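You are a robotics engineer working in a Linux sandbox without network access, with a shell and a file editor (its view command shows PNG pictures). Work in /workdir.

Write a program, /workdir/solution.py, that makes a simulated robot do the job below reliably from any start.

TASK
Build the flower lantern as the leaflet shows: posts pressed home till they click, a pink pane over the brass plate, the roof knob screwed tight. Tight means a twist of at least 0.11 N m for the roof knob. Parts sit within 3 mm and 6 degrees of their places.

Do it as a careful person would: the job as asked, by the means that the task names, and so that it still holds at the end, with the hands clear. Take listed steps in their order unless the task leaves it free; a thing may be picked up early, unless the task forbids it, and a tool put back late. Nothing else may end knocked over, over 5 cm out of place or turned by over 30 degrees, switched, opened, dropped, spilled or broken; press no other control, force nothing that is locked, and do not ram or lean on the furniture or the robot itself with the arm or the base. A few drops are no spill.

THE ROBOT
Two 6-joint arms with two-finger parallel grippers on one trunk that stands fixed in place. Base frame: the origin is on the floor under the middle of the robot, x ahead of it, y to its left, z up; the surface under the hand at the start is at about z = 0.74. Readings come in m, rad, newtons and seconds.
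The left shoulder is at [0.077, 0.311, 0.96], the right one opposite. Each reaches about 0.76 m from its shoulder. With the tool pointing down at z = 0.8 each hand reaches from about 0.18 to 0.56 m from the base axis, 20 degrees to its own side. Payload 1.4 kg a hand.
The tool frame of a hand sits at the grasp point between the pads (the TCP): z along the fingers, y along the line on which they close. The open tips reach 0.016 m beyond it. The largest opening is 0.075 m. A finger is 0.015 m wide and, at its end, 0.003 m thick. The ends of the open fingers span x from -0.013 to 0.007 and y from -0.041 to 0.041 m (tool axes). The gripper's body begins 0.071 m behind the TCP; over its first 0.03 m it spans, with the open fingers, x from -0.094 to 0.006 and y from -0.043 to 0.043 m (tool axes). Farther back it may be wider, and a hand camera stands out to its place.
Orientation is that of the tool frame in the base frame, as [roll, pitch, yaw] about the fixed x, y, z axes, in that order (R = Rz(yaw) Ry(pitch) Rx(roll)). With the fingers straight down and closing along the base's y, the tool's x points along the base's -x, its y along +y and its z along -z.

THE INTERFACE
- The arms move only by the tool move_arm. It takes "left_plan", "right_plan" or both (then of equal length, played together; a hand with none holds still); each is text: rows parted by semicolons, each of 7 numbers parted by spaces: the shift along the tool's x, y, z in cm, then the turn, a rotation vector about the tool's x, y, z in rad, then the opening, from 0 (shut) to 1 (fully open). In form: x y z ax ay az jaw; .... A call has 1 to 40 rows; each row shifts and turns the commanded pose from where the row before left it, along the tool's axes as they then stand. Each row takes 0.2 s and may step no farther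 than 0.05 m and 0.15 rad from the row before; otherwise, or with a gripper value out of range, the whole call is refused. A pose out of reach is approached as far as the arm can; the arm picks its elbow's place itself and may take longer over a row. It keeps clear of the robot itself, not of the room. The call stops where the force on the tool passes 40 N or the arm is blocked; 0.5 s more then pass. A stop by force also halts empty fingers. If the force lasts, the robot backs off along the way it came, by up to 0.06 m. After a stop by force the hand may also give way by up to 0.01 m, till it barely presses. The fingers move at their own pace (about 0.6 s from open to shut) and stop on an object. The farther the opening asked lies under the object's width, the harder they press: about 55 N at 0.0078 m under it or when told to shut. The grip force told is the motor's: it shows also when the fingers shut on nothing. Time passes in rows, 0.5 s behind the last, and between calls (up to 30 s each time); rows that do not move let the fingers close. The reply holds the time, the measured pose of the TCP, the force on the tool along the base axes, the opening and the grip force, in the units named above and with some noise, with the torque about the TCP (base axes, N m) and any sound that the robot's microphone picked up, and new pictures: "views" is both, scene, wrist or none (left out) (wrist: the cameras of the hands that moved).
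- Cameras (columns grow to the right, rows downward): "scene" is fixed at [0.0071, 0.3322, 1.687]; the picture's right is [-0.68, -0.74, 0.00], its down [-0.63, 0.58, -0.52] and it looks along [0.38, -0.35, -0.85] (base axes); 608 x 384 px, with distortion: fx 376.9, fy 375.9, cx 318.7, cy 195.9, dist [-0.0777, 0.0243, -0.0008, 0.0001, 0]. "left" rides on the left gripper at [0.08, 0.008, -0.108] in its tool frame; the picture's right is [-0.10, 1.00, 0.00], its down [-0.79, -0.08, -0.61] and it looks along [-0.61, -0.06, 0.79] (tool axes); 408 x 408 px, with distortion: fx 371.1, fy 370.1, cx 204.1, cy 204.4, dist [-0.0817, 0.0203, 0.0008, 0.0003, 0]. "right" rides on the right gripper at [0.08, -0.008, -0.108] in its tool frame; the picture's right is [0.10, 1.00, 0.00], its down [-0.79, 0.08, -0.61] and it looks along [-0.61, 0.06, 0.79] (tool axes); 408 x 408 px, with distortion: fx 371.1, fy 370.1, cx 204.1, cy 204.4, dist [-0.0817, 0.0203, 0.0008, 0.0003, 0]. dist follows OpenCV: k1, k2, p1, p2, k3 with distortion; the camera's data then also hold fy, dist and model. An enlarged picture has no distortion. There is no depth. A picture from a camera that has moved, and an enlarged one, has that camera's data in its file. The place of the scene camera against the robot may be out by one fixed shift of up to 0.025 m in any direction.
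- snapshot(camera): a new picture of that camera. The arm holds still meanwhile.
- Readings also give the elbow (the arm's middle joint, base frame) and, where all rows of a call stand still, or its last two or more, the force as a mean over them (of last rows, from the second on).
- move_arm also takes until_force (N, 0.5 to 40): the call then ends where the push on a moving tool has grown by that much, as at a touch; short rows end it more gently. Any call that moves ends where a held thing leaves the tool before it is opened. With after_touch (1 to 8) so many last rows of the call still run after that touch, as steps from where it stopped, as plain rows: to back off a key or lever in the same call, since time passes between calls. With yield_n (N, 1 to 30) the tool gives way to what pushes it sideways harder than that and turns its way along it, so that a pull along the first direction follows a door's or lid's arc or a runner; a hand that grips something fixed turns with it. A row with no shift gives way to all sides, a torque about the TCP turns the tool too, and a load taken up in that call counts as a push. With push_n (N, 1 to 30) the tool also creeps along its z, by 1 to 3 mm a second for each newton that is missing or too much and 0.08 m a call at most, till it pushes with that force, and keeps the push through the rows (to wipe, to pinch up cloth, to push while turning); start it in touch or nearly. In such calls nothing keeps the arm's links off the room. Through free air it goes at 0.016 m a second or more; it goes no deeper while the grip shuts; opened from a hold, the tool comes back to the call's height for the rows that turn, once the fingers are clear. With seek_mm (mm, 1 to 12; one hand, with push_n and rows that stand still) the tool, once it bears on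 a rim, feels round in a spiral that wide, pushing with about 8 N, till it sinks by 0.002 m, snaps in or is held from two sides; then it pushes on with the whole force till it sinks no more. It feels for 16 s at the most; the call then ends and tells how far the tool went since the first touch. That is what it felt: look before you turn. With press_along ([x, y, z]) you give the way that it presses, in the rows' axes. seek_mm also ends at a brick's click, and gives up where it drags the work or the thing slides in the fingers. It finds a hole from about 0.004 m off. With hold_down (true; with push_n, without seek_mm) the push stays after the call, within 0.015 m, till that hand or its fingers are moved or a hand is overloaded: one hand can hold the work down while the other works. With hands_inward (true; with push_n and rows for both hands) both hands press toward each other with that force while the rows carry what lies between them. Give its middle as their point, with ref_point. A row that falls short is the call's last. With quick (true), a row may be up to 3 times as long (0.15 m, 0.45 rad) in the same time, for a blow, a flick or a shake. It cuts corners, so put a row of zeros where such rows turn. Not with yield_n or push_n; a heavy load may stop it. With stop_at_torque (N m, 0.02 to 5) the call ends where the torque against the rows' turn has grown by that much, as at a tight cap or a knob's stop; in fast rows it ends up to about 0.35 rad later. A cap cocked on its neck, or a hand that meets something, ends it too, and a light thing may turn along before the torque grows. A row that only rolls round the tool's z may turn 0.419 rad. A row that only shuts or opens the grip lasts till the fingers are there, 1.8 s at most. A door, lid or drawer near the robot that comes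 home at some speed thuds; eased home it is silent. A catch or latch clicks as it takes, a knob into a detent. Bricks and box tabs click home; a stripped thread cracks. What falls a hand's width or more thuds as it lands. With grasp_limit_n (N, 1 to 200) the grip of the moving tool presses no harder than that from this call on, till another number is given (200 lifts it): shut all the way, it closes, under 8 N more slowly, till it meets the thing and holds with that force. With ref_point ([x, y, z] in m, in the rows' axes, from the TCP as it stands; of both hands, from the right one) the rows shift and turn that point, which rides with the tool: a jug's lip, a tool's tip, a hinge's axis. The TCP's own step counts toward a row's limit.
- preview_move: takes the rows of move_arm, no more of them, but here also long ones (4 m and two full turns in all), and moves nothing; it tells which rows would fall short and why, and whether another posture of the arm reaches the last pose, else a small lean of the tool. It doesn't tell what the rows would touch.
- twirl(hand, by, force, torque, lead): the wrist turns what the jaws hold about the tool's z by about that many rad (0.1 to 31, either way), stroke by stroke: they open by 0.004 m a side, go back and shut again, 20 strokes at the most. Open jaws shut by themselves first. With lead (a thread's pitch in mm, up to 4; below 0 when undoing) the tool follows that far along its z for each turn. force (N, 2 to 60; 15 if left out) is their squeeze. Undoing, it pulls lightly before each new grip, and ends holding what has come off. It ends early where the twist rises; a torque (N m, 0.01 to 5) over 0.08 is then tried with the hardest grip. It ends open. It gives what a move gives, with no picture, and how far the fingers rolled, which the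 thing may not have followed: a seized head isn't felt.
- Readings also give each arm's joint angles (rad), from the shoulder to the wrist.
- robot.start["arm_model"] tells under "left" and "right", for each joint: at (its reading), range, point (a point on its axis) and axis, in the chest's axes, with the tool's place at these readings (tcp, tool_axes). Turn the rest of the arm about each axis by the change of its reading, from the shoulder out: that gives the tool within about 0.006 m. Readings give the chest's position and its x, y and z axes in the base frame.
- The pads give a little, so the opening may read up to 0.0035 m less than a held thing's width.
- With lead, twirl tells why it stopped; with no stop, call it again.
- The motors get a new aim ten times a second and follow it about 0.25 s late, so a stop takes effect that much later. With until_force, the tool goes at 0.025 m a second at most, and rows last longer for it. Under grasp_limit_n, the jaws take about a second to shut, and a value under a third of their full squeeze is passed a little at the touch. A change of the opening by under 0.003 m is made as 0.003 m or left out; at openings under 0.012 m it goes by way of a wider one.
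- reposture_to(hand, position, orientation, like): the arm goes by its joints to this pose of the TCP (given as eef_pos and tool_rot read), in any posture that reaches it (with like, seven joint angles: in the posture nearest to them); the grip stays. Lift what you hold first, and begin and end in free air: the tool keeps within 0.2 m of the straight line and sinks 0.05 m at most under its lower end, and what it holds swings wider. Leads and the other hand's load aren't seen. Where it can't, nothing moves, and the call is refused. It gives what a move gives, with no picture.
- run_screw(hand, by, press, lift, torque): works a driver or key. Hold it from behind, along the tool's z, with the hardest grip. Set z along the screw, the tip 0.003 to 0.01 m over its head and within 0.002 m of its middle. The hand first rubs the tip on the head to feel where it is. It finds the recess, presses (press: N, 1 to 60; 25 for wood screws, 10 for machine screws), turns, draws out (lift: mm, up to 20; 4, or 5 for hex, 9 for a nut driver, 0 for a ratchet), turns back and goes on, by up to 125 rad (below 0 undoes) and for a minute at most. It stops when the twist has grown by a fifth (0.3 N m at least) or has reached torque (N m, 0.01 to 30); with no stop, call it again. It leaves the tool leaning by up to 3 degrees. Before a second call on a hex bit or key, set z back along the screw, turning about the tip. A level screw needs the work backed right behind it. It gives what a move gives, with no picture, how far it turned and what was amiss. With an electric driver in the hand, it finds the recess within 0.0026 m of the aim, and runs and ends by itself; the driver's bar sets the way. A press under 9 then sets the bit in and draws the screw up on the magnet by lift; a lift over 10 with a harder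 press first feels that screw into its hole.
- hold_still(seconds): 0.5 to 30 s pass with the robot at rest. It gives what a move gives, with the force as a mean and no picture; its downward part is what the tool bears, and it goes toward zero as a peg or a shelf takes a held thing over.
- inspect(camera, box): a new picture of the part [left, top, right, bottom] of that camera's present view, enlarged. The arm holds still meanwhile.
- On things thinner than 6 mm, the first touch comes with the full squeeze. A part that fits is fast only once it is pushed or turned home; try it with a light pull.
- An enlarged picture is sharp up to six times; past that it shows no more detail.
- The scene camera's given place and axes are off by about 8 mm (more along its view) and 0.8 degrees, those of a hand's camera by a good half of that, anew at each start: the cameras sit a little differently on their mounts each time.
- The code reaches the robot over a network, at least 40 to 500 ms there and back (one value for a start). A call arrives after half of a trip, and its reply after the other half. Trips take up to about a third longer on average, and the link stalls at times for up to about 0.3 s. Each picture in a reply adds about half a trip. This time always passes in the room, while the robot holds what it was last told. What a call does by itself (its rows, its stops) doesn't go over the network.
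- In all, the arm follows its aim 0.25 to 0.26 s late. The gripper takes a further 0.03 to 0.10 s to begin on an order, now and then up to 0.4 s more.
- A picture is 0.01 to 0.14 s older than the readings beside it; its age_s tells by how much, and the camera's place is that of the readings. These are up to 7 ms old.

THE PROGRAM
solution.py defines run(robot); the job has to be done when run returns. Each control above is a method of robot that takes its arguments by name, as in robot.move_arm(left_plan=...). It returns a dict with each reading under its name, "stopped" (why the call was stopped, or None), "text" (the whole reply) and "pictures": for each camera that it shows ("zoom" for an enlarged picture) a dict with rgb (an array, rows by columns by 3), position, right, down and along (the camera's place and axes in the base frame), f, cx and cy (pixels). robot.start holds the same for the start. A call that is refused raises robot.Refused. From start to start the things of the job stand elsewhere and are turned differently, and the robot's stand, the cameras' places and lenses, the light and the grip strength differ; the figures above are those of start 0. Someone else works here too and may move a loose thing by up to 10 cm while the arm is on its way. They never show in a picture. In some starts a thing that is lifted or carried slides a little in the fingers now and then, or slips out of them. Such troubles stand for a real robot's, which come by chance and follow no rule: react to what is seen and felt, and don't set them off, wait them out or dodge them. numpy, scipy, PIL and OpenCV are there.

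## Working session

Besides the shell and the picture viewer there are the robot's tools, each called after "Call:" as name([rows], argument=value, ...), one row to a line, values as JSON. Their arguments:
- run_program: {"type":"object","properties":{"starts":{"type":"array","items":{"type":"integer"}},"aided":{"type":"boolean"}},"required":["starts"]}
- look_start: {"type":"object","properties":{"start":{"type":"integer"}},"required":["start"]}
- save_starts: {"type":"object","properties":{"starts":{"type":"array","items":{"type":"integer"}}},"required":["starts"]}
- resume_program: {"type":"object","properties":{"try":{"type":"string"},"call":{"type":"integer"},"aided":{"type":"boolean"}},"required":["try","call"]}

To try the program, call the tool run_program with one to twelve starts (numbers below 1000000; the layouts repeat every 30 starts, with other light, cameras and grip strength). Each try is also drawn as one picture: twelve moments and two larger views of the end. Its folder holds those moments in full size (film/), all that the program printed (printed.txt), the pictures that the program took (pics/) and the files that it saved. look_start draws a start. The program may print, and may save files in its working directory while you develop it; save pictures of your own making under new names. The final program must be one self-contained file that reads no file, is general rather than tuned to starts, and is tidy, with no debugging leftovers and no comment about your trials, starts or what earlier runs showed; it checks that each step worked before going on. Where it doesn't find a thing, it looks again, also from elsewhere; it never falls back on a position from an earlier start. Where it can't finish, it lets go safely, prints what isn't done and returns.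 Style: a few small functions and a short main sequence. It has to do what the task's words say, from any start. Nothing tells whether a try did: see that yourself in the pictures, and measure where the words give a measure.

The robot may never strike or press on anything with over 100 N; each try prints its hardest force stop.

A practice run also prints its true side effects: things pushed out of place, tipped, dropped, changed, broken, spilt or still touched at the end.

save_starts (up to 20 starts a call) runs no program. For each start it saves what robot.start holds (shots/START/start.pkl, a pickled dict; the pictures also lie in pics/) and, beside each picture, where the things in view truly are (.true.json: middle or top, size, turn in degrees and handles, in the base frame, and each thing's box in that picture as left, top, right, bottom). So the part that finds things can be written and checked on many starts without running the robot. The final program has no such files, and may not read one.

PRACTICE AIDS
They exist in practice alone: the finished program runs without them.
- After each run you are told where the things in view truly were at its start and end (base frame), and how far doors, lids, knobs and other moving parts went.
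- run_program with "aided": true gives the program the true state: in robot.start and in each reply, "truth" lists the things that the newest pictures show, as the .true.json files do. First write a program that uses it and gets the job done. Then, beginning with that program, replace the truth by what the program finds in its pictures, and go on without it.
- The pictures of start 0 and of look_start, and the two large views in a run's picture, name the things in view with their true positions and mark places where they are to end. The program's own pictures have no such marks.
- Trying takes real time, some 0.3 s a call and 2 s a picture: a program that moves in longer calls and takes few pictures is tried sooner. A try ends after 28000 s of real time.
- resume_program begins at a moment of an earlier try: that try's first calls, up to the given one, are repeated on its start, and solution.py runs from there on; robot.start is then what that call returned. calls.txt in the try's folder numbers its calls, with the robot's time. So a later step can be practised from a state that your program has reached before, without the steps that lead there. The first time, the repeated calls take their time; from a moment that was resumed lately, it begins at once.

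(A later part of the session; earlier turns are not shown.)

```bash
cd /workdir; cat src/d_vision.py src/e_grid.py src/f_chain.py
```

```text
# ---------------------------------------------------------------- fitting shapes to pictures

def on_level(T, rays, height=0.0):
    """Where the rays of a camera at pose T meet a level plane."""
    rays = rays @ T[:3, :3].T
    return T[:3, 3] + rays * (T[2, 3] - height) / np.maximum(-rays[:, 2:], 0.05)


class View(Thing):
    """A picture and the pose of its camera, which rides on a hand."""

    def __init__(self, picture, local, holder=None):
        super().__init__(None, local, holder)
        self.hand = [Thing(holder.shape, inv(local), self)] if holder else []
        self.rgb = np.asarray(picture["rgb"], np.float32)
        self.light = self.rgb ** GAMMA
        self.focal = np.array([picture["f"], picture.get("fy", picture["f"])])
        self.centre = np.array([picture["cx"], picture["cy"]])
        self.dist = np.array(picture.get("dist", np.zeros(5)), float)
        self.size = np.array(self.rgb.shape[1::-1])

    def pixels(self, local):
        xy = np.clip(local[..., :2] / np.maximum(local[..., 2:], 1e-3), -1.5, 1.5)
        x, y = xy[..., 0], xy[..., 1]
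        k1, k2, p1, p2 = self.dist[:4]
        r2 = x * x + y * y
        radial = 1 + r2 * (k1 + r2 * k2)
        bent = [x * radial + 2 * p1 * x * y + p2 * (r2 + 2 * x * x), y * radial + 2 * p2 * x * y + p1 * (r2 + 2 * y * y)]
        return np.stack(bent, -1) * self.focal + self.centre

    def project(self, points):
        return self.pixels(apply(inv(self.T), points))

    def rays(self, pixels):
        """Directions of the pixels in the camera's axes."""
        plain = (np.asarray(pixels, float).reshape(-1, 1, 2) - self.centre) / self.focal
        xy = cv2.undistortPoints(plain, np.eye(3), self.dist).reshape(-1, 2)
        return np.c_[xy, np.ones(len(xy))]

    def inside(self, pixels, margin=3):
        return np.all((pixels > margin) & (pixels < self.size - 1 - margin), -1)

    def colours(self, pixels, image=None):
        grid = pixels.reshape(-1, pixels.shape[-2], 2).astype(np.float32)
        values = cv2.remap(self.rgb if image is None else image, grid, None, cv2.INTER_LINEAR,
                           borderMode=cv2.BORDER_REPLICATE)
        return values.reshape(pixels.shape[:-1] + values.shape[2:])

    def clear(self, things=()):
        """A picture that is 1 where neither the hand nor the things hide the level of the mat."""
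        columns, rows = np.meshgrid(*(np.arange(2, size, 4) for size in self.size))
        ground = on_level(self.T, self.rays(np.dstack([columns, rows])), 1 * MM)
        free = ~hidden(self.T[:3, 3], ground, [*self.hand, *things]).reshape(rows.shape)
        return cv2.resize(free.astype(np.float32), tuple(self.size))

    def tinted(self, weights):
        """Per pixel, from 0 to 1, how much more of a tint it has than its surroundings."""
        tint = np.log(cv2.blur(self.rgb, (3, 3)) + 15) @ weights
        level = np.clip(100 * (tint - np.percentile(tint, 70)), 0, 255).astype(np.uint8)
        return np.clip((level - 3.0 - cv2.medianBlur(level, 151)) / 9, 0, 1).astype(np.float32)

    def at(self, image, points, others):
        """The image's values at those of the points that are in sight."""
        pixels = self.project(points)
        seen = self.inside(pixels) & ~hidden(self.T[:3, 3], points, [*self.hand, *others])
        return self.colours(pixels, image)[seen]

    def visible(self, thing, others):
        """Indices of the thing's edge pieces that this camera should see."""
        shape, T, eye = thing.shape, thing.T, self.T[:3, 3]
        toward = unit(apply(inv(T), eye) - shape.middle)
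        a, b = (toward * shape.face1).sum(1), (toward * shape.face2).sum(1)
        facing = np.select([shape.kind == OUTLINE, shape.kind == CORNER],
                           [a * b < 0, np.minimum(a, b) > 0.05], np.maximum(a, b) > 0)
        points = apply(T, shape.middle)
        ahead = (points - eye) @ self.T[:3, 2] > 0.03
        index = np.flatnonzero(facing & ahead & self.inside(self.project(points)))
        for end in (-0.7, 0.7):
            ends = apply(T, shape.middle[index] + end * shape.half[index])
            index = index[~hidden(eye, ends, [*self.hand, *others])] if len(index) else index
        return index


class Edges:
    """The edges that a picture shows near the places where a thing's edge pieces are expected."""

    def __init__(self, view, thing, others, radius):
        index = view.visible(thing, others)
        shape = thing.shape
        a, b = (view.project(apply(thing.T, shape.middle[index] + s * shape.half[index])) for s in (-1, 1))
        long_enough = np.linalg.norm(b - a, axis=1) > 1.5
        self.view, self.thing, self.radius, self.index = view, thing, radius, index[long_enough]
        self.points, half = shape.middle[self.index], (b - a)[long_enough] / 2
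        self.ruling = shape.kind[self.index] == RULING
        self.normal = unit(half[:, ::-1] * [-1, 1])
        self.origin = view.project(apply(thing.T, self.points))
        self.weight = np.minimum(1, np.linalg.norm(half, axis=1) / 3)
        self.miss = np.full(len(self.index), np.inf)
        if len(self.index):
            self.search(half, radius)

    def search(self, half, radius):
        across = np.arange(-radius - 3, radius + 3.1, 0.5)
        along = np.linspace(-0.7, 0.7, 5)
        grid = (self.origin[:, None, None] + along[:, None, None] * half[:, None, None]
                + across[:, None] * self.normal[:, None, None])
        profile = self.view.colours(grid, self.view.light).mean(1)
        level = GAMMA * (gaussian_filter1d(profile.mean(2), 4, axis=1) + 25 ** GAMMA)
        step = np.linalg.norm(gaussian_filter1d(profile, 1.3, axis=1, order=1), axis=2)
        ridge = -5 * gaussian_filter1d(profile.mean(2), 2.2, axis=1, order=2)
        response = np.where(self.ruling[:, None], ridge, step)
        left, top, right = response[:, :-2], response[:, 1:-1], response[:, 2:]
        peak = (top > left) & (top >= right) & (np.abs(across[1:-1]) <= radius)
        strength = np.where(peak, top / level[:, 1:-1], 0)
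        place = across[1:-1] + 0.25 * (right - left) / np.maximum(2 * top - left - right, 1e-6)
        best = np.argsort(-strength, 1)[:, :4]
        self.places = np.take_along_axis(place, best, 1)
        self.sure = np.clip((np.take_along_axis(strength, best, 1) - 0.015) / 0.05, 0, 1)

    def equations(self, scale):
        """Rows, misses and weights of the pieces for a small motion of the thing in the board's frame."""
        view, world = self.view, apply(self.thing.T, self.points)
        local = apply(inv(view.T), world)
        offset = ((view.pixels(local) - self.origin) * self.normal).sum(1)
        misses = self.places - offset[:, None]
        votes = self.sure / (1 + (misses / scale) ** 2) ** 2
        pick = np.arange(len(votes)), votes.argmax(1)
        self.miss = np.where(self.sure[pick] > 0.1, misses[pick], np.inf)
        gain = self.normal * view.focal / local[:, 2:]
        push = np.c_[gain, -(gain * local[:, :2]).sum(1) / local[:, 2]] @ view.T[:3, :3].T
        return np.c_[push, np.cross(world, push)], misses[pick], votes[pick] * self.weight


class Fit:
    """Adjusts poses till things lie on the pictures' edges.

    `free` maps each thing or camera that may move to how far it may be off: six deviations or their covariance.
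    """

    def __init__(self, free, others=()):
        self.nodes, self.others, self.edges = list(free), others, []
        self.expected = [node.local.copy() for node in free]
        self.prior = block_diag(*(np.linalg.inv(doubt) if doubt.ndim > 1 else np.diag(doubt ** -2)
                                  for doubt in free.values()))

    def refine(self, views, things, radii, anchors=()):
        """Looks for the things' edges within each radius in turn; the anchors are in their places already."""
        others = list(dict.fromkeys([*things, *anchors, *self.others]))
        for radius in radii:
            found = [Edges(view, thing, others, min(radius, 3) if thing in anchors else radius)
                     for view in views for thing in [*things, *anchors]]
            self.edges = [edges for edges in found if len(edges.index)]
            for narrowing in np.geomspace(0.7, 0.2, 5):
                self.improve(narrowing)
        return self

    def undo(self):
        for node, local in zip(self.nodes, self.expected):
            node.local = local

    def improve(self, narrowing):
        astray = np.concatenate([step_of(inv(local) @ node.local) for node, local in zip(self.nodes, self.expected)])
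        H, g = self.prior, -self.prior @ astray
        for edges in self.edges:
            scale = max(0.7, narrowing * edges.radius)
            rows, misses, weights = edges.equations(scale)
            J = np.zeros((len(rows), len(g)))
            for i, node in enumerate(self.nodes):
                sign = (node in edges.thing.chain()) - (node in edges.view.chain())
                R, p = node.T[:3, :3], node.T[:3, 3]
                J[:, 6 * i:6 * i + 6] = sign * np.c_[rows[:, :3] @ R, (rows[:, 3:] - np.cross(p, rows[:, :3])) @ R]
            weights = weights / max(1.0, scale) ** 2
            H, g = H + J.T @ (weights[:, None] * J), g + J.T @ (weights * misses)
        self.covariance = np.linalg.inv(H)
        for node, step in zip(self.nodes, (self.covariance @ g).reshape(-1, 6)):
            node.local = node.local @ nudge(step)

    def doubt(self, node):
        i = 6 * self.nodes.index(node)
        return self.covariance[i:i + 6, i:i + 6]

    def support(self, *things):
        """How many of the things' pieces lie on an edge, and how many were looked for."""
        hits = [np.abs(edges.miss) < 1 for edges in self.edges if edges.thing in things]
        return sum(int(hit.sum()) for hit in hits), sum(len(hit) for hit in hits)

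    def share(self, *things):
        hits, sought = self.support(*things)
        return hits / (sought + 3)


def ruled_lines(view):
    """Pixels on the mat's thin pale lines, and the way that the line runs at each."""
    grey = np.log(view.rgb.mean(2) + 20)
    thin = cv2.morphologyEx(cv2.GaussianBlur(grey, (0, 0), 0.7), cv2.MORPH_TOPHAT, np.ones((7, 7)))
    ground = cv2.medianBlur(view.rgb.astype(np.uint8), 9).astype(np.float32)
    dull = (np.ptp(ground, axis=2) < 0.25 * ground.max(2)) & (ground.max(2) > 30) & (ground.max(2) < 200)
    gx, gy = (cv2.Sobel(thin, cv2.CV_32F, *order) for order in ((1, 0), (0, 1)))
    xx, yy, xy = (cv2.GaussianBlur(a, (0, 0), 2) for a in (gx * gx, gy * gy, gx * gy))
    straight = np.hypot(xx - yy, 2 * xy) > 0.6 * (xx + yy)
    rows, columns = np.nonzero((thin > 0.08) & dull & straight & (view.clear() > 0.5))
    across = 0.5 * np.arctan2(2 * xy, xx - yy)[rows, columns]
    return np.c_[columns, rows], np.c_[-np.sin(across), np.cos(across)]


def pose_over_grid(view):
    """The camera's pose from the mat's lines alone, up to whole squares: first from a small patch, then from all."""
    pixels, ways = ruled_lines(view)
    if len(pixels) < 400:
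        return None
    T, rays = view.T, view.rays(pixels)
    points = on_level(T, rays)
    axis = np.abs(on_level(T, view.rays(pixels + ways)) - points)[:, :2].argmin(1)
    pick, distance = (np.arange(len(axis)), axis), np.linalg.norm(points - np.median(points, 0), axis=1)
    waves = np.exp(2j * np.pi * (points[pick] - GRID_START[axis]) / GRID - (distance / 0.05) ** 2)
    T = moved(T, [*(-np.angle(waves[axis == i].sum()) / (2 * np.pi) * GRID for i in (0, 1)), 0])
    for radius in np.geomspace(0.04, 0.4, 16):
        points = on_level(T, rays)
        reach, miss = points - T[:3, 3], wrap(GRID_START[axis] - points[pick], GRID)
        normal = np.eye(3)[axis] - np.outer(reach[pick] / reach[:, 2], EZ)
        J = np.c_[normal, np.cross(reach, normal)]
        weight = np.exp(-(distance / radius) ** 2) / (1 + (miss / 0.003) ** 2) ** 2 / 0.005 ** 2
        step = np.linalg.solve(J.T @ (weight[:, None] * J) + np.diag(spread([30, 30, 8], 2) ** -2), J.T @ (weight * miss))
        T = pose(T[:3, 3] + step[:3], turn(step[3:]) @ T[:3, :3])
    return T


def edge_field(view, blur=1.5, things=()):
    """Per pixel, how surely an edge passes, as a vector at twice its normal's angle, and whether the view is free.

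    The mat's lines are left out.
    """
    image = cv2.GaussianBlur(np.log(cv2.morphologyEx(view.rgb, cv2.MORPH_OPEN, np.ones((4, 4))) + 25), (0, 0), 0.8)
    gx, gy = (cv2.Sobel(image, cv2.CV_32F, *order, scale=1 / 8) for order in ((1, 0), (0, 1)))
    xx, yy, xy = (cv2.GaussianBlur(a.sum(2), (0, 0), blur) for a in (gx * gx, gy * gy, gx * gy))
    return np.dstack([(xx - yy) / (xx + yy + 0.002), 2 * xy / (xx + yy + 0.002), cv2.erode(view.clear(things), np.ones((7, 7)))])


def edge_scores(view, field, shape, T, shifts, most):
    """For the shape at pose T plus each shift: its pieces' summed agreement with the field, and their number."""
    index = np.flatnonzero(shape.kind != RULING)
    index = np.random.default_rng(0).permutation(index)[:most]
    points = apply(T, shape.middle[index]) + shifts[:, None]
    toward = view.T[:3, 3] - points
    a, b = ((toward * (face[index] @ T[:3, :3].T)).sum(2) for face in (shape.face1, shape.face2))
    facing = np.select([shape.kind[index] == OUTLINE, shape.kind[index] == CORNER],
                       [a * b < 0, np.minimum(a, b) > 0], np.maximum(a, b) > 0)
    place, piece = np.nonzero(facing)
    pixels = view.project(points[place, piece])
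    way = unit(view.project(points[place, piece] + shape.half[index[piece]] @ T[:3, :3].T) - pixels)
    values = field[tuple(np.clip(pixels.round().astype(int), 0, view.size - 1).T[::-1])]
    counted = view.inside(pixels) * values[:, 2]
    agreeing = values[:, 0] * (way[:, 1] ** 2 - way[:, 0] ** 2) - 2 * values[:, 1] * way[:, 0] * way[:, 1]
    return np.array([np.bincount(place, weights, len(shifts)) for weights in (counted * agreeing, counted)])


# ---------------------------------------------------------------- the arms

JOINTS, OPEN = [0, 1, 3, 4, 5, 6], 0.075


def hand_pose(position, yaw, tilt):
    """Fingers down, then tilted forward about the closing line, then turned about the vertical."""
    return pose(position, turn(yaw * EZ) @ turn(-tilt * EY) @ np.diag([-1.0, 1, -1]))


class Chain:
    """The joints of one arm, in the robot's frame."""

    def __init__(self, start, side):
        model = start["arm_model"][side]
        chest = pose(start["chest position"], Rotation.from_matrix(np.transpose(start["chest axes"])).as_matrix())
        self.zero, self.range = np.array(model["at"])[JOINTS], np.array(model["range"])[JOINTS]
        self.points = apply(chest, np.array(model["point"])[JOINTS])
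        self.axes = unit(np.array(model["axis"])[JOINTS] @ chest[:3, :3].T)
        self.tool = chest @ pose(model["tcp"], Rotation.from_matrix(np.transpose(model["tool_axes"])).as_matrix())
        self.usable = self.range + [0.05, -0.05]
        self.usable[2, 0] = 0.48

    def forward(self, angles):
        """The tool's pose, and a point on each joint's axis with that axis."""
        R, shift, points, axes = np.eye(3), np.zeros(3), np.empty((6, 3)), np.empty((6, 3))
        for i, angle in enumerate(angles - self.zero):
            points[i], axes[i] = R @ self.points[i] + shift, R @ self.axes[i]
            R = R @ turn(self.axes[i] * angle)
            shift = points[i] - R @ self.points[i]
        return pose(shift, R) @ self.tool, points, axes

    def solve(self, goal, errors=0):
        """Joint angles, well inside their ranges, for a pose of the tool, and how far they fall short of it."""
        toward = goal[:2, 3] - 0.17 * goal[:2, 2] - 0.04 * goal[:2, 0] - self.points[0, :2]
        angles = np.array([np.arctan2(toward[1], toward[0]) * self.axes[0, 2], 0.6, 1.4, 0.8, 1.57, 0])
        for _ in range(25):
            T, points, axes = self.forward(angles + errors)
            miss = np.r_[goal[:3, 3] - T[:3, 3], 0.2 * cv2.Rodrigues(goal[:3, :3] @ T[:3, :3].T)[0].ravel()]
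            if np.linalg.norm(miss) < 0.3 * MM:
                break
            J = np.c_[np.cross(axes, T[:3, 3] - points), 0.2 * axes].T
            step = J.T @ np.linalg.solve(J @ J.T + 2e-5 * np.eye(6), miss)
            before, angles = angles, np.clip(angles + step * min(1, 0.7 / np.abs(step).max()), *self.usable.T)
            if np.abs(angles - before).max() < 2e-4:
                break
        return angles, np.linalg.norm(miss)


class Calibration:
    """A Kalman filter for where the tool truly is on the board, given the motors' readings.

    Its state: the joints' zero errors (6), their play (6), the sag of three joints under the arm's weight (3),
    an offset of the tool (6) and an offset of the board (6).
    """
    PLAY = np.array([0.12, 0.08, 0.08, 0.15, 0.25, 0.25]) * DEG

    def __init__(self, chain, board):
        self.chain, self.board, self.state = chain, board, np.zeros(27)
        self.P = np.diag(np.r_[np.array([0.6, 0.8, 0.8, 2, 2, 3.5]) * DEG, self.PLAY, [1 * DEG] * 3,
                               spread(1.5, 0.5), spread([150, 250, 10], [0.2, 0.2, 3])] ** 2)

    def errors(self, angles, state):
        """How far the joints truly stand from their readings."""
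        T, points, axes = self.chain.forward(angles)
        weights = np.array([points[1] + points[2], points[2] + points[3], points[4] + T[:3, 3]]) / 2
        load = [np.cross(weights[i:] - points[i + 1], -EZ).sum(0) @ axes[i + 1] for i in range(3)]
        return state[:6] + state[6:12] + np.r_[0, 1.3 * state[12:15] * load, 0, 0]

    def predict(self, angles, reading, state=None):
        state = self.state if state is None else state
        true, read = (self.chain.forward(a)[0] for a in (angles + self.errors(angles, state), angles))
        return nudge(state[21:]) @ self.board @ true @ inv(read) @ reading @ nudge(state[15:21])

    @property
    def robot_on_board(self):
        return nudge(self.state[21:]) @ self.board

    def slopes(self, angles, reading):
        back = inv(self.predict(angles, reading))
        return np.array([step_of(back @ self.predict(angles, reading, self.state + 1e-5 * one))
                         for one in np.eye(27)]).T / 1e-5

    def covariance(self, angles, reading):
        H = self.slopes(angles, reading)
        return H @ self.P @ H.T + np.diag(spread(0.15, 0.04) ** 2)

    def adopt_board(self, other):
        self.state[21:] = other.state[21:]
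        self.P[21:, 21:] = other.P[21:, 21:] + np.diag(spread(2, 0.2) ** 2)

    def travelled(self, change):
        kept = np.ones(27)
        kept[6:12] = np.exp(-np.abs(change) / (1.0 * DEG) - 0.05)
        self.state, self.P = self.state * kept, self.P * np.outer(kept, kept)
        self.P[6:12, 6:12] += np.diag(self.PLAY ** 2 * (1 - kept[6:12] ** 2))

    def learn(self, angles, reading, seen, doubt):
        """Takes over a pose of the tool, with its covariance, that was fitted with this filter's as the prior."""
        before = self.state
        for _ in range(2):
            H = self.slopes(angles, reading)
            gain = self.P @ H.T @ np.linalg.inv(H @ self.P @ H.T + np.diag(spread(0.15, 0.04) ** 2))
            miss = step_of(inv(self.predict(angles, reading)) @ seen)
            self.state = before + gain @ (miss + H @ (self.state - before))
        kept = np.eye(27) - gain @ H
        self.P = kept @ self.P @ kept.T + gain @ (doubt + np.diag(spread(0.15, 0.04) ** 2)) @ gain.T
```

```bash
cd /workdir; cat src/g_arm.py src/h_parts.py src/i_world.py
```

```text
def camera_pose(picture):
    axes = np.c_[picture["right"], picture["down"], picture["along"]]
    return pose(picture["position"], Rotation.from_matrix(axes).as_matrix())


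class Arm(Thing):
    """One arm. As a thing it is the hand, at its best known pose on the board."""

    def __init__(self, robot, side):
        super().__init__(None, np.eye(4), name=side)
        self.robot, self.side, self.sign = robot, side, 1 if side == "left" else -1
        self.joints = Chain(robot.start, side)
        self.calibration = Calibration(self.joints, upright(-0.47, 0, -0.748))
        self.angles, self.jaw, self.held = np.array(robot.start[side + "_joint angles"])[JOINTS], OPEN, None
        self.home, self.located = hand_pose([0.25, self.sign * 0.42, 0.99], 0, 0), False
        self.read(robot.start)
        self.mount = inv(self.reading) @ camera_pose(robot.start["pictures"][side])

    def read(self, reply):
        side, angles = self.side, np.array(reply[self.side + "_joint angles"])[JOINTS]
        self.calibration.travelled(angles - self.angles)
        self.reply, self.angles = reply, angles
        self.reading = pose(reply[side + "_eef_pos"], Rotation.from_euler("xyz", reply[side + "_tool_rot"]).as_matrix())
        self.force, self.opening = np.array(reply[side + "_wrist_force"]), reply[side + "_opening"]
        self.shape = hand_shape(self.opening)
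        self.local = self.calibration.predict(self.angles, self.reading)
        self.errors = self.calibration.errors(self.angles, self.calibration.state)

    def posture(self, T):
        """The joints' readings for a pose of the hand on the board, and how far the arm falls short of it."""
        return self.joints.solve(inv(self.calibration.robot_on_board) @ T, self.errors)

    @property
    def shoulder(self):
        return apply(self.calibration.robot_on_board, self.joints.points[0])

    def reading_for(self, T):
        """What the motors have to read for the hand to be truly at that pose."""
        reading = self.reading @ inv(self.local) @ T
        return reading @ inv(self.calibration.predict(self.posture(T)[0], reading)) @ T

    def rows(self, start, end, stride=0.03, swing=0.11):
        shift, rotation = end[:3, 3] - start[:3, 3], turn_vector(inv(start) @ end)
        n = int(np.ceil(max(np.linalg.norm(shift) / stride, np.linalg.norm(rotation) / swing, 1e-3)))
        return [np.r_[100 * shift / n @ start[:3, :3] @ turn(rotation * i / n), rotation / n, self.jaw / OPEN]
                for i in range(n)]

    def still(self, count=1):
        return [np.r_[np.zeros(6), self.jaw / OPEN]] * count

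    def send(self, rows, **options):
        """Plays the rows; returns why they were stopped, if they were."""
        for first in range(0, len(rows), 40):
            plan = "; ".join(" ".join(f"{value:.5f}" for value in row) for row in rows[first:first + 40])
            self.read(self.robot.move_arm(**{self.side + "_plan": plan}, **options))
            if self.held and any(sound in str(self.reply.get("heard")) for sound in ("snap", "click")):
                self.held.clicked = True
            if self.held and self.jaw == 0 and self.dropped():
                raise Lost(self.held, "slipped out of the fingers")
            if self.reply["stopped"]:
                break
        return self.reply["stopped"]

    def dropped(self):
        return "left the tool" in (self.reply["stopped"] or "") or self.opening < self.held.width - 8 * MM

    def go_by_readings(self, *readings, stride=0.03, **options):
        legs = zip((self.reading, *readings), readings)
        return self.send([row for leg in legs for row in self.rows(*leg, stride)] + self.still(), **options)

    def go(self, *goals, **options):
        return self.go_by_readings(*map(self.reading_for, goals), **options)

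    def steer(self, goal, points=np.zeros((1, 3)), within=0.4 * MM):
        """Small corrections till the readings put the hand at the goal, as judged at points that ride with it."""
        for slack in np.linspace(1, 2, 9):
            off = apply(self.T, points) - apply(goal, points)
            miss = step_of(inv(self.T) @ goal)
            if (np.abs(off) < slack * within * np.array([1, 1, 2.5])).all() and np.linalg.norm(miss[3:]) < slack * DEG:
                return
            self.go_by_readings(self.reading @ nudge(0.7 * miss))

    def grip(self, opening, **options):
        self.jaw = min(opening, OPEN)
        return self.send(self.still(), **options)

    def picture(self):
        return self.robot.snapshot(camera=self.side)["pictures"][self.side]

    def view(self):
        return View(self.picture(), self.mount, self)

    def close_views(self, view, points, half=68):
        """Enlarged pictures round those of the points that the view shows."""
        pixels = view.project(points)
        middles = np.clip(pixels[view.inside(pixels, 0)], half, view.size - half).astype(int)
        boxes = [[int(edge) for edge in (*(middle - half), *(middle + half))] for middle in middles]
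        return [View(self.robot.inspect(camera=self.side, box=box)["pictures"]["zoom"], self.mount, self) for box in boxes]

    def doubt(self):
        return self.calibration.covariance(self.angles, self.reading)

    def learn(self, fit):
        self.calibration.learn(self.angles, self.reading, self.local, fit.doubt(self))

    def fit_mount(self, picture):
        """Finds how the camera sits on the hand from the outline of the open fingers; tells whether it did."""
        dimmed, fingers, tried = {**picture, "rgb": np.clip(picture["rgb"], 25, 80)}, Thing(finger_outline(), np.eye(4)), []
        for ahead in (0, -8, 8, -16, 16, -24, 24):
            view = View(dimmed, self.mount @ pose(ahead * MM * EZ))
            fit = Fit({view: spread(4, 0.4)}).refine([view], [fingers], (32, 12, 4, 2))
            tried.append((fit.share(fingers), view.local))
        share, mount = max(tried, key=lambda entry: entry[0])
        self.mount = mount if share > 0.7 else self.mount
        return share > 0.7


# ---------------------------------------------------------------- the parts

# Tints, as weights of the logarithms of red, green and blue.
BROWN, WHITE, PINK, BRASS = np.array([[1, -1.5, 0.5], [0, 0, 0.4], [1, -1, 0], [0, 1, -1]])
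TILTS = (10, 0, 20, 30, -10, 40, -20, 50, -30, 60, 70)


def hold(tilt, height, x=0, y=0, yaw=0, reach=7):
    """The hand's pose on a part, with the fingertips reaching beyond a point of it (mm and degrees)."""
    return hand_pose(np.array([x, y, height]) * MM, yaw * DEG, tilt * DEG) @ pose((reach - 16) * MM * EZ)


def holds(places, tilts=TILTS):
    """Holds at each tilt and place: how low on the part the fingertips come, then x, y and yaw."""
    return [hold(tilt, lowest + 7 * (np.cos(tilt * DEG) + abs(np.sin(tilt * DEG))), *place)
            for tilt in tilts for lowest, *place in places]


def tipping_holds(height):
    """Holds with which a part can be laid down or stood up."""
    return [hold(tilt, height, reach=reach) for reach in (8, 4)
            for tilt in (-40, 50, -50, 40, -130, 140, -140, 130, -80, 100, -170)]


class Part(Thing):
    """A part of the kit. It looks the same after each of `turns` equal turns about its upright.

    Its body is `width` wide between the fingers and `height` high; its `foot` points go into its seat first (mm).
    `tips` maps the angles at which it can rest tipped over to how much better it must fit them than upright.
    """

    def __init__(self, name, shape, turns, width, height, holds, tipping=(), tips=(), foot=((0, 0, 0),), local=None,
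                 tint=None):
        super().__init__(shape, local, name=name)
        self.turns, self.width, self.centre, self.foot = turns, width * MM, height / 2 * MM * EZ, np.array(foot) * MM
        self.holds, self.tipping, self.tips, self.tint = holds, list(tipping), dict(tips), tint
        self.clicked = self.tight = self.found_again = False

    def turned(self, T):
        return [T @ upright(0, 0, 0, 2 * np.pi * k / self.turns) for k in range(self.turns)]

    def nearest_turn(self, T, like=None):
        """Of the poses that look like T, the one that is turned most like the part, or like another pose."""
        yaw = yaw_of(inv(T) @ (self.T if like is None else like))
        return T @ upright(0, 0, 0, yaw if self.turns > 4 else yaw - wrap(yaw, 2 * np.pi / self.turns))

    def tipped(self, degrees):
        """Its pose when it is tipped over by that much, resting on a level with its middle over the origin."""
        T = pose(R=turn(degrees * DEG * EY))
        return moved(T, -np.r_[apply(T, self.centre)[:2], apply(T, self.shape.middle)[:, 2].min()])

    def doubt(self, shift, lean, twist):
        """The covariance of its pose if it may have shifted along the board's axes, leant and turned (mm, degrees)."""
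        idle = self.turns > 4 and abs(self.T[2, 2]) > 0.8
        J = block_diag(*[self.T[:3, :3].T] * 2) * spread(shift, [lean, lean, 0.01 if idle else twist])
        return J @ J.T

    def hand_to(self, holder):
        self.local, self.holder = inv(holder.T) @ self.T if holder else self.T, holder


class Seat(Thing):
    """A part's place, on another part or on the board, into which it goes down by `depth` (mm).

    The hand should come to it turned by `swing` from the way that its arm points.
    """

    def __init__(self, local, holder=None, depth=0, swing=0):
        super().__init__(None, local, holder)
        self.depth, self.swing = depth * MM, swing


def kit():
    posts = [Part("post", post_shape(), 4, 20, 110, holds([[56], [42], [72]]), tipping_holds(64), {90: 0.05},
                  local=upright(0.06, 0.15 + 0.06 * k)) for k in range(4)]
    panes = [Part("pane", pane_shape(), 2, 3, 98, holds([[70, -8], [58, -18], [78], [82, 10]]),
                  foot=[[38, 0, 0], [-38, 0, 0]], local=upright(0.043, -0.15 - 0.06 * k)) for k in range(4)]
    base = Part("base", base_shape(), 1, 56, 24, holds([[25.5, 0, 0, yaw] for yaw in (0, 30, -30, 60, -60)]), local=np.eye(4))
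    cup = Part("cup", cup_shape(), 24, 44, 20, holds([[8]]), tipping_holds(10), {90: 0.15, 180: 0.25})
    candle = Part("candle", candle_shape(), 24, 36, 44, holds([[21]]), tipping_holds(30), {90: 0.05}, tint=WHITE)
    frame = Part("frame", frame_shape(), 4, 29, 11, holds([[2, 0, 46.4], [2, 0, -46.4]]), foot=[[45, 45, 0], [45, -45, 0]])
    roof = Part("roof", roof_shape(), 4, 28, 62, holds([[44, 0, 0, yaw] for yaw in (0, 30, -30)]))
    knob = Part("knob", knob_shape(), 24, 28, 28, holds([[10]]), tipping_holds(18), {90: 0.15, 180: 0.06}, tint=BROWN)
    return posts, panes, [base, cup, candle, frame, roof, knob]


def on_mat(points):
    return (np.abs(np.asarray(points)[..., :2] - MAT_MIDDLE) < MAT_HALF).all(-1)


def at_rest(shape, T):
    """The pose in which a shape, laid down at the level pose T, rests on the mat, on the table or across the step."""
    points = apply(T, shape.middle)
    low = points[points[:, 2] < points[:, 2].min() + 8 * MM]
    middle = points.mean(0)
    share = np.linspace(0.1, 1, 19)[:, None, None]
    level = low[low[:, 2] < low[:, 2].min() + 0.5 * MM]
    low = np.r_[low, (level.mean(0) + share * (level - level.mean(0))).reshape(-1, 3)]
    rise = np.where(on_mat(low), 0, -MAT_THICK) - low[:, 2]
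    slope_x, slope_y, lift = linprog([0, 0, 1], np.c_[middle[:2] - low[:, :2], -np.ones(len(low))], -rise,
                                     bounds=[(-0.45, 0.45)] * 2 + [(None, None)]).x
    pivot = pose([*middle[:2], level[0, 2]])
    return moved(pivot @ pose(R=turn([slope_y, -slope_x, 0])) @ inv(pivot) @ T, lift * EZ)


# ---------------------------------------------------------------- knowing where things are

class World:
    """What is known of the board, the parts and the arms."""

    def __init__(self, robot):
        self.board, self.room = Thing(board_shape(), np.eye(4), name="board"), Thing(room_shape(), np.eye(4))
        self.stand = Thing(stand_shape(), np.eye(4))
        self.arms = [Arm(robot, "left"), Arm(robot, "right")]
        self.posts, self.panes, self.loose = kit()
        self.base, self.cup, self.candle, self.frame, self.roof, self.knob = self.loose

    def things(self, *but):
        parts = [part for part in self.posts + self.panes + self.loose if all(node.local is not None for node in part.chain())]
        return [thing for thing in [self.board, *parts] if thing not in but]

    def place_over_grid(self, arm, view, doubt):
        """Places the hand by the mat's lines; of the whole squares that may be, it takes those that suit the picture."""
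        expected, over_grid = arm.local, pose_over_grid(view)
        if over_grid is None:
            return False
        first = over_grid @ inv(arm.mount)
        shifts = np.array([[i, j, 0] for i in range(-7, 8) for j in range(-18, 19)]) * GRID
        astray = step_of(inv(expected) @ first) + np.c_[shifts @ expected[:3, :3], np.zeros_like(shifts)]
        strain = (astray @ np.linalg.inv(doubt + np.diag(spread(2, 0.5) ** 2)) * astray).sum(1)
        shifts, arm.local = shifts[strain < min(strain.min() + 16, 50)], first
        lead, marks = 50 if len(shifts) > 30 else 25, self.things()
        if len(shifts) > 5:
            field = edge_field(view)
            agreeing, counted = sum(edge_scores(view, field, mark.shape, mark.T, -shifts, 1500) for mark in marks)
            shifts = shifts[np.argsort(0.3 * counted - agreeing)[:5]]
        tried = []
        for shift in shifts:
            arm.local = moved(first, shift)
            hits, sought = Fit({arm: spread(8, 2)}, self.things()).refine([view], marks, (4, 2.5)).support(*marks)
            tried.append((hits - 0.4 * sought, arm.local))
        tried.sort(key=lambda entry: -entry[0])
        rivals = [score + lead for score, T in tried if np.linalg.norm(T[:3, 3] - tried[0][1][:3, 3]) > 0.01]
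        found = bool(tried) and tried[0][0] > max([20] + rivals)
        arm.local = tried[0][1] if found else expected
        return found

    def look(self, arm, parts=None, close=None, radius=12, view=None):
        """Takes a picture, and enlarged ones of the foot of `close`, and fits the hand and the given parts to them.

        `parts` maps each to how far it may be off. The fit's `anchored` tells whether the board was seen.
        """
        view, parts, doubt = view or arm.view(), parts or {}, arm.doubt()
        sought = [thing for thing in self.things() if any(node in parts for node in thing.chain())]
        fit = Fit({arm: doubt} | parts, self.things())
        fit.anchored = (np.diag(doubt) < spread(3, 0.9) ** 2).all() or self.place_over_grid(arm, view, doubt)
        if fit.anchored:
            fit.refine([view], [self.board], (8, 4, 2))
            fit.anchored = fit.support(self.board)[0] >= 12 and fit.share(self.board) > 0.4
        if not fit.anchored:
            fit.undo()
        anchors = [self.board] * int(fit.anchored)
        if parts:
            fit.refine([view], sought, np.geomspace(radius, 2.5, 3), anchors)
        closer = arm.close_views(view, apply(close.T, close.foot)) if close else []
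        if closer:
            fit.refine([view, *closer], [*sought, *anchors], (5, 3))
        if fit.anchored or self.base in parts and fit.share(self.base) > 0.4:
            arm.learn(fit)
        fit.view = view
        return fit

    def stands_out(self, tints, part):
        """A bonus, from -0.15 to 0.15, for as much of the part as shows its tint in the views."""
        middle, disc = apply(part.T, part.centre), part.width / 2 * np.r_[0.45 * ROUND, 0.8 * ROUND]
        values = [view.at(tint, middle + disc @ view.T[:3, :2].T, self.things(part)) for view, tint in tints.items()]
        return 0.3 * (np.concatenate([[0.5], *values]).mean() - 0.5)

    def settle(self, views, part, guesses):
        """Fits the part from each guess (pose, doubt, search radius, handicap); keeps the best and returns its score."""
        tried, tints = [], {view: view.tinted(part.tint) for view in views if part.tint is not None}
        for part.local, doubt, radius, handicap in guesses:
            fit = Fit({part: doubt}, self.things()).refine(views, [part], np.geomspace(radius, 2.5, 3))
            tried.append((fit.share(part) + self.stands_out(tints, part) - handicap, part.local))
        score, part.local = max(tried, key=lambda entry: entry[0])
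        return score

    def find_board(self):
        """Each hand looks over the middle of the table till it knows where it is on the board."""
        knowing = None
        for arm in self.arms:
            arm.go_by_readings(arm.home)
        for across, yaw in ((0.1, 0), (0.04, -12), (0.2, 0), (0.06, 15)):
            for arm in self.arms:
                if arm.located:
                    continue
                arm.go_by_readings(hand_pose([0.28, arm.sign * across, 0.98], arm.sign * yaw * DEG, -5 * DEG))
                picture = arm.picture()
                if knowing:
                    arm.calibration.adopt_board(knowing.calibration)
                    arm.read(arm.reply)
                arm.located = arm.fit_mount(picture) and self.look(arm, view=View(picture, arm.mount, arm)).anchored
                knowing = arm if arm.located else knowing
                arm.go_by_readings(arm.home)
        if not all(arm.located for arm in self.arms):
            raise Trouble("the work board was not found")
```

```bash
cd /workdir; cat src/k_plan.py src/l_find.py
```

```text
# ---------------------------------------------------------------- planning

GAP = 16 * MM


def between(a, b, share):
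    return pose(a[:3, 3] + share * (b[:3, 3] - a[:3, 3]), a[:3, :3] @ turn(share * turn_vector(inv(a) @ b)))


def span(a, b):
    """How far the hand's parts move, roughly, between two poses."""
    return math.dist(a[:3, 3], b[:3, 3]) + 0.12 * math.acos(max(-1, min(1, (np.vdot(a[:3, :3], b[:3, :3]) - 1) / 2)))


def heading(T):
    return np.arctan2(-T[0, 1], T[1, 1])


def bearing(arm, T):
    toward = T[:2, 3] - arm.shoulder[:2]
    return np.arctan2(toward[1], toward[0])


def swing_of(arm, T):
    """How far the hand is turned from the way that its arm points."""
    return wrap(heading(T) - bearing(arm, T), 2 * np.pi)


def room(world, T, opening, but=(), load=None):
    """The room round the hand at pose T, and round the points of its load (given in the hand's frame)."""
    points, radii = HAND_BALLS[:, :3] + np.outer(HAND_BALLS[:, 4], EY * opening / 2), HAND_BALLS[:, 3]
    if load is not None:
        points, radii = np.r_[points, load], np.r_[radii, np.zeros(len(load))]
    return clearance(apply(T, points), radii, [world.room, *world.things(*but)])


def within_reach(world, arm, T, slack=0.3 * MM):
    """Whether the arm gets its hand to that pose with its forearm clear of things."""
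    if np.linalg.norm(T[:3, 3] - arm.shoulder) > 0.8:
        return False
    angles, short = arm.posture(T)
    reading, joints, _ = arm.joints.forward(angles)
    forearm = apply(arm.calibration.robot_on_board, np.linspace(joints[2], joints[3], 8))
    return (short < slack and reading[0, 3] > 0.205
            and clearance(apply(reading, HAND_BALLS[-1:, :3]), HAND_BALLS[-1:, 3], [world.stand]) > -slack
            and clearance(forearm, np.full(8, 0.05), world.things(arm.held)) > 0)


def approach(world, arm, T, opening, part, part_pose):
    """The pose from which the hand goes in to T, or to which it draws back, clear of the part; or None."""
    ghost = Thing(part.shape, part_pose)
    points = HAND_BALLS[:, :3] + np.outer(HAND_BALLS[:, 4], EY * part.width / 4)
    for way in (-T[:3, 2], unit(EZ - T[:3, 2]), EZ):
        for length in np.arange(0, 0.111, 0.01):
            back = moved(T, length * way)
            if room(world, back, opening, [part]) < min(1.2 * MM + 0.08 * length, 5 * MM):
                break
            if length >= 0.03 and clearance(apply(back, points), HAND_BALLS[:, 3], [ghost]) > 9 * MM:
                if within_reach(world, arm, back):
                    return back
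                break
    return None


def stance(world, arm, part, seat, grasp):
    """Of the part's turns on the seat, the handiest in which the arm can hold it there and lift it out; or None."""
    options = [T for T in part.turned(seat.T) if (T @ grasp)[2, 2] < -0.3 and abs((T @ grasp)[2, 1]) < 0.35]
    for T in sorted(options, key=lambda T: abs(swing_of(arm, T @ grasp) - seat.swing)):
        hand = T @ grasp
        if (abs(swing_of(arm, hand)) < 2.5
                and all(room(world, hand, part.width + gap, [part]) > 1.2 * MM for gap in (GAP, 0))
                and all(within_reach(world, arm, moved(hand, rise * EZ)) for rise in (seat.depth + 8 * MM, 0))
                and approach(world, arm, hand, part.width + GAP, part, T) is not None):
            return T
    return None


def vacant(world, place, half, but=()):
    """Whether a square of the mat is free of things."""
    ticks = np.linspace(-half, half, 2 + int(half / 0.005))
    points = np.array([[place[0] + x, place[1] + y, z * MM] for x in ticks for y in ticks for z in (2, 9)])
    return clearance(points, np.zeros(len(points)), world.things(*but)) > 0


def free_places(world, part, near, apart):
    """Places on the mat with room for a hand round the part, the nearest to a point first."""
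    half, found = np.abs(part.shape.middle[:, :2]).max(), []
    grid = [np.array([x, y]) for x in np.arange(-0.165, 0.07, 0.02) for y in np.arange(-0.34, 0.35, 0.01)]
    for place in sorted(grid, key=lambda place: np.linalg.norm(place - near[:2])):
        if (on_mat(place + half * SQUARE).all() and all(math.dist(place, other) > apart for other in found)
                and vacant(world, place, max(half + 0.01, 0.047), [part])):
            found.append(place)
    return found


def rests(world, part):
    """Seats on which the part can be put down between the arms, to be taken anew or to be righted step by step."""
    places = free_places(world, part, apply(world.arms[0].calibration.robot_on_board, [0.34, 0, 0]), 0.05)
    places = sorted(places, key=lambda place: math.dist(place, world.base.T[:2, 3]) < 0.18)[:16]
    poses = [upright(*place) for place in places if part not in world.panes]
    if part.tipping and lean_of(part.T) > 45 * DEG:
        poses += [upright(*place, 0, yaw * np.pi / 4) @ part.tipped(90) for place in places[:12] for yaw in range(8)]
    if part.tipping and lean_of(part.T) > 135 * DEG:
        poses += [upright(*place) @ part.tipped(180) for place in places]
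    return [Seat(T) for T in poses]


def next_move(world, part, seat, rise, last_holds):
    """The arm, its hold, the seat and the part's pose there for the first of the fewest moves to the seat."""
    start, stops = Seat(part.T, depth=rise / MM), rests(world, part)
    middle = (part.T[1, 3] + seat.T[1, 3]) / 2
    arms = sorted(world.arms, key=lambda arm: abs(arm.shoulder[1] - middle))
    grasps = last_holds + [grasp for grasp in part.holds + part.tipping if not any(grasp is g for g in last_holds)]

    @cache
    def held_at(place, arm, index):
        return stance(world, arm, part, place, grasps[index])

    @cache
    def move(source, target):
        for index in range(len(last_holds if target is seat else grasps)):
            for arm in arms:
                known, other = (target, source) if target is seat else (source, target)
                if held_at(known, arm, index) is not None and held_at(other, arm, index) is not None:
                    shift = inv(start.T) @ held_at(source, arm, index)
                    return arm, shift @ grasps[index], target, held_at(target, arm, index) @ inv(shift)
        return None

    if part.holder in arms:
        for target in [seat, *stops]:
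            goal = stance(world, part.holder, part, target, inv(part.local))
            if goal is not None:
                return part.holder, inv(part.local), target, goal
    elif move(start, seat):
        return move(start, seat)
    first_moves, queue = {}, [] if part.holder in arms else [start]
    for source in queue:
        for stop in stops:
            if stop not in first_moves and move(source, stop):
                first_moves[stop] = first_moves.get(source) or move(source, stop)
                queue.append(stop)
                if move(stop, seat):
                    return first_moves[stop]
    raise NoWay(f"no arm can bring the {part.name} to its place")


def choose_site(world):
    """A place for the base that both arms reach, and at which the right hand can turn the knob from straight above."""
    x, shoulder = MAT_MIDDLE[0] - MAT_HALF[0] + 0.07, world.arms[1].shoulder
    first = shoulder[1] + np.sqrt(max(0.35 ** 2 - (x - shoulder[0]) ** 2, 0.1 ** 2))
    places = [(x, y) for y in np.arange(first, min(first - MM, shoulder[1] + 0.14), -0.01)]
    movable = [world.base, world.cup, world.candle, world.knob]
    free = [place for half in (0.11, 0.095, 0.08) for place in places if vacant(world, place, half, movable)]
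    return Seat(upright(*(free + places)[0]))


def route(world, arm, goal):
    """Poses that take the hand and its load to the goal, round everything known."""
    start, opening = arm.T, max(arm.jaw, arm.opening)
    but = [thing for thing in world.things() if arm in thing.chain()]
    load = np.concatenate([apply(inv(start) @ thing.T, thing.shape.middle) for thing in but]) if but else None
    ends = [(end, room(world, end, opening, but, load)) for end in (start, goal)]

    def exits(end):
        inward = unit((arm.shoulder - end[:3, 3]) * [1, 1, 0])
        sideways = [0 * EX, 0.05 * inward, 0.11 * inward, -0.08 * EX, -0.16 * EX, 0.07 * EY, -0.07 * EY]
        return [moved(end, up * EZ + shift) for up in (0, 0.03, 0.06, 0.1, 0.14, 0.18, 0.22) for shift in sideways]

    leaving, arriving, middle = exits(start), exits(goal), (start[1, 3] + goal[1, 3]) / 2
    hubs = [hand_pose([arm.shoulder[0] + ahead, middle, z], np.arctan2(middle - arm.shoulder[1], ahead), 0.2)
            for ahead, z in ((0.28, 0.2), (0.28, 0.26))]
    paths = sorted(([start, a, *hub, b, goal] for a in leaving for b in arriving for hub in ([], hubs[:1], hubs[1:])),
                   key=lambda path: sum(map(span, path, path[1:])))

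    def free(a, b, margin):
        poses = [between(a, b, share) for share in np.linspace(0, 1, int(span(a, b) / 0.015) + 2)[:0:-1]]
        needed = (min(margin, *(least - MM + 14 * margin * span(T, end) for end, least in ends)) for T in poses)
        return (all(room(world, T, opening, but, load) > need for T, need in zip(poses, needed))
                and all(within_reach(world, arm, T, 5 * MM) for T in poses[::2]))

    for margin in (14 * MM, 8 * MM, 4 * MM):
        tested = {}
        for path in paths:
            legs = list(zip(path, path[1:]))
            for a, b in [legs[0], legs[-1], *legs[1:-1]]:
                if (id(a), id(b)) not in tested:
                    tested[id(a), id(b)] = free(a, b, margin)
                if not tested[id(a), id(b)]:
                    break
            else:
                return [b for a, b in legs if span(a, b) > 0.1 * MM]
    raise NoWay(f"the {arm.side} arm found no free way")


# ---------------------------------------------------------------- finding the parts

# Places from which to look: the hand's x, y and z on the board, and its heading.
LOOKOUTS = [(-0.06, 0.1, 0.21, 0), (-0.06, 0.3, 0.21, 0), (-0.14, 0.38, 0.22, 0), (-0.21, 0.3, 0.23, 0),
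            (-0.14, 0.2, 0.22, 0), (-0.21, 0.1, 0.23, 0), (-0.14, 0.01, 0.22, 0)]
MORE_LOOKOUTS = [(-0.02, 0.02, 0.17, 0), (-0.02, 0.2, 0.17, 0), (-0.1, 0.42, 0.2, -25), (-0.18, 0.3, 0.18, -30),
                 (-0.18, 0.1, 0.18, 30)]


def travel(world, arm, goal):
    """Takes the hand to the goal, with the other arm out of the way."""
    for other in world.arms:
        home = other.calibration.robot_on_board @ other.home
        if other is not arm and span(other.T, home) > 0.05:
            other.go(*route(world, other, home))
    if arm.go(*route(world, arm, goal)):
        raise Trouble(f"the {arm.side} arm was stopped on its way")


def look_round(world, lookouts):
    """Pictures from those lookouts, on either side of the board, that a hand can get to."""
    views = []
    for side in (1, -1):
        for x, y, z, yaw in lookouts:
            arm = min(world.arms, key=lambda arm: (bool(arm.held), abs(arm.shoulder[1] - side * (y + 0.1))))
            poses = (hand_pose([x, side * y, z + up], side * yaw * DEG, tilt * DEG) for up in (0, 0.04) for tilt in range(0, 30, 5))
            goal = next((T for T in poses if within_reach(world, arm, T) and room(world, T, OPEN) > 0.02), None)
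            with suppress(NoWay):
                if goal is not None:
                    arm.jaw = OPEN
                    travel(world, arm, goal)
                    view = world.look(arm).view
                    view.local, view.holder = view.T, None
                    views.append(view)
    return views


def likely_poses(world, views, part, posture, count):
    """The poses in that posture, anywhere on and round the mat, that best explain the pictures' edges, with scores."""
    points = apply(posture, part.shape.middle)
    turns, size = max(part.turns, 4) if abs(posture[2, 2]) > 0.8 else 1, np.abs(points[:, :2]).max(0)
    step, known = 0.007 if size.max() > 0.04 else 0.004, world.things(part)
    yaws = np.zeros(1) if turns > 4 else np.arange(-np.pi / turns, np.pi / turns, 0.007 / size.max())
    grid = np.dstack(np.meshgrid(np.arange(-0.236, 0.19, step), np.arange(-0.48, 0.48, step), [0.0])).reshape(-1, 3)
    for rim in 0.7 * size.min() * np.c_[np.r_[ROUND[::3], [[0, 0]]], np.zeros(9)]:
        grid = grid[np.min([gaps(grid + rim + 0.012 * EZ, thing) for thing in known], 0) > 0]
    grid[:, 2] = -MAT_THICK * np.clip((np.abs(grid[:, :2] - MAT_MIDDLE) - MAT_HALF).max(1) / 0.02 + 0.3, 0, 1)
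    totals, tints = np.zeros((len(yaws), 2, len(grid))), np.zeros((2, len(grid)))
    for view in views:
        field, middles = edge_field(view, step / 0.0027, known), view.project(grid + points.mean(0))
        seen = np.flatnonzero(view.inside(middles, -20))
        if part.tint is not None:
            columns, rows = np.clip(middles.astype(int), 0, view.size - 1).T
            tint = cv2.GaussianBlur(view.tinted(part.tint) * view.clear([world.room, *known]), (0, 0), 8)
            tints += np.dstack([tint, field[..., 2]])[rows, columns].T * view.inside(middles)
        for total, yaw in zip(totals, yaws):
            total[:, seen] += edge_scores(view, field, part.shape, upright(0, 0, 0, yaw) @ posture, grid[seen], 150)
    scores, found = totals[:, 0] / (totals[:, 1] + 20) + 0.5 * tints[0] / (tints[1] + 1), []
    for _ in range(count):
        which, where = np.unravel_index(scores.argmax(), scores.shape)
        found.append((scores[which, where], upright(*grid[where, :2], 0, yaws[which]) @ posture))
        alike = np.abs(wrap(yaws - yaws[which], 2 * np.pi)) < 100 * DEG
        scores[np.ix_(alike, np.linalg.norm(grid - grid[where], axis=1) < 0.02)] = -1
    return found


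def resting(part, T, radius, handicap):
    """Guesses for a part that has come to rest near the level pose T."""
    part.local = T
    shifts = [(0 * EX, 2.5 * radius), (0 * EX, radius), *(([x, y, 0], radius) for x, y in 6 * MM * ROUND[::4])]
    return [(at_rest(part.shape, moved(T, shift)), part.doubt([4, 4, 1], 3, 5), radius, handicap) for shift, radius in shifts]


def postures(part, radius):
    """Guesses for every way in which a loose part may rest where it is, if one could be mistaken for another."""
    (x, y, _), axis = apply(part.T, part.centre), part.T[:3, 2]
    if part.holder or not part.tips or part.centre[2] > 0.02 and axis[2] > 0.7:
        return []
    yaws = np.arctan2(axis[1], axis[0]) + np.arange(12) * np.pi / 6
    return [guess for tip, handicap in ({0: 0} | part.tips).items() for yaw in (yaws if tip == 90 else [0])
            for guess in resting(part, upright(x, y, 0, yaw) @ part.tipped(tip), radius, handicap)]


def locate(world, views, part, seats):
    """Gives the part the pose that the pictures bear out best, on one of the seats or anywhere else.

    Returns its lead over the best pose elsewhere.
    """
    tried = []
    for seat in seats:
        part.holder, part.local = seat.holder, seat.local
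        guesses = [(moved(seat.local, rise * EZ), part.doubt(2, 2, 3), 6, 0) for rise in np.arange(0, seat.depth + MM, 4 * MM)]
        tried.append((0.5 + world.settle(views, part, guesses), part.T, seat.holder))
    for tip in (0, 90) if part.tips and part.centre[2] > 0.02 else (0,):
        part.holder = part.local = None
        if not any(score > 1.35 for score, _, _ in tried):
            for score, T in likely_poses(world, views, part, part.tipped(tip), 8 if tip else 4):
                tried.append((score + world.settle(views, part, resting(part, T, 4, part.tips.get(tip, 0))), part.T, None))
    best, part.local, holder = max(tried, key=lambda entry: entry[0])
    rivals = [score for score, T, _ in tried if math.dist(apply(T, part.centre), apply(part.T, part.centre)) > 0.03]
    part.hand_to(holder)
    if guesses := postures(part, 4):
        world.settle(views, part, guesses)
    return best - max([0.75, *rivals])


def search(world, sought):
    """Looks round, from more places if need be, till it has found the parts, given with the seats they may be on."""
    views = []
    for lookouts, lead in ((LOOKOUTS, 0.22), (MORE_LOOKOUTS, 0.08)):
        views += look_round(world, lookouts)
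        sought = {part: seats for part, seats in sought.items() if locate(world, views, part, seats) < lead}
        if not sought:
            return views
    raise Trouble("not found: " + ", ".join(part.name for part in sought))


def showing(world, views, tint, part, points):
    """How much of the tint the views show at those points of the part (mm)."""
    points = apply(part.T, np.array(points) * MM)
    return np.concatenate([[0], *(view.at(view.tinted(tint), points, world.things()) for view in views)]).mean()


def survey(world):
    """Finds the parts, and sorts the panes so that the pink ones go over the brass plate and across from it."""
    world.find_board()
    loose = (world.roof, world.frame, world.candle, world.cup, world.knob)
    views = search(world, {world.base: [Seat(world.base.T)]} | {part: [] for part in loose})
    faces = [[x, y, z] for x in (-28, 28) for y in (-2, 2) for z in (40, 60, 80)]
    pink = sorted(world.panes, key=lambda pane: showing(world, views, PINK, pane, faces))[2:]
    plate = np.array([[-66.5, y, z] for y in (-12, 0, 12) for z in (9, 15)])
    brass = [showing(world, views, BRASS, world.base, plate @ turn(k * np.pi / 2 * EZ)) for k in range(4)]
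    pairs = [[pane for pane in world.panes if (pane in pink) == wanted] for wanted in (True, False)]
    if max(brass[1::2]) > max(0.3, *brass[::2]):
        pairs.reverse()
    world.panes = [pane for pair in zip(*pairs) for pane in pair]
```

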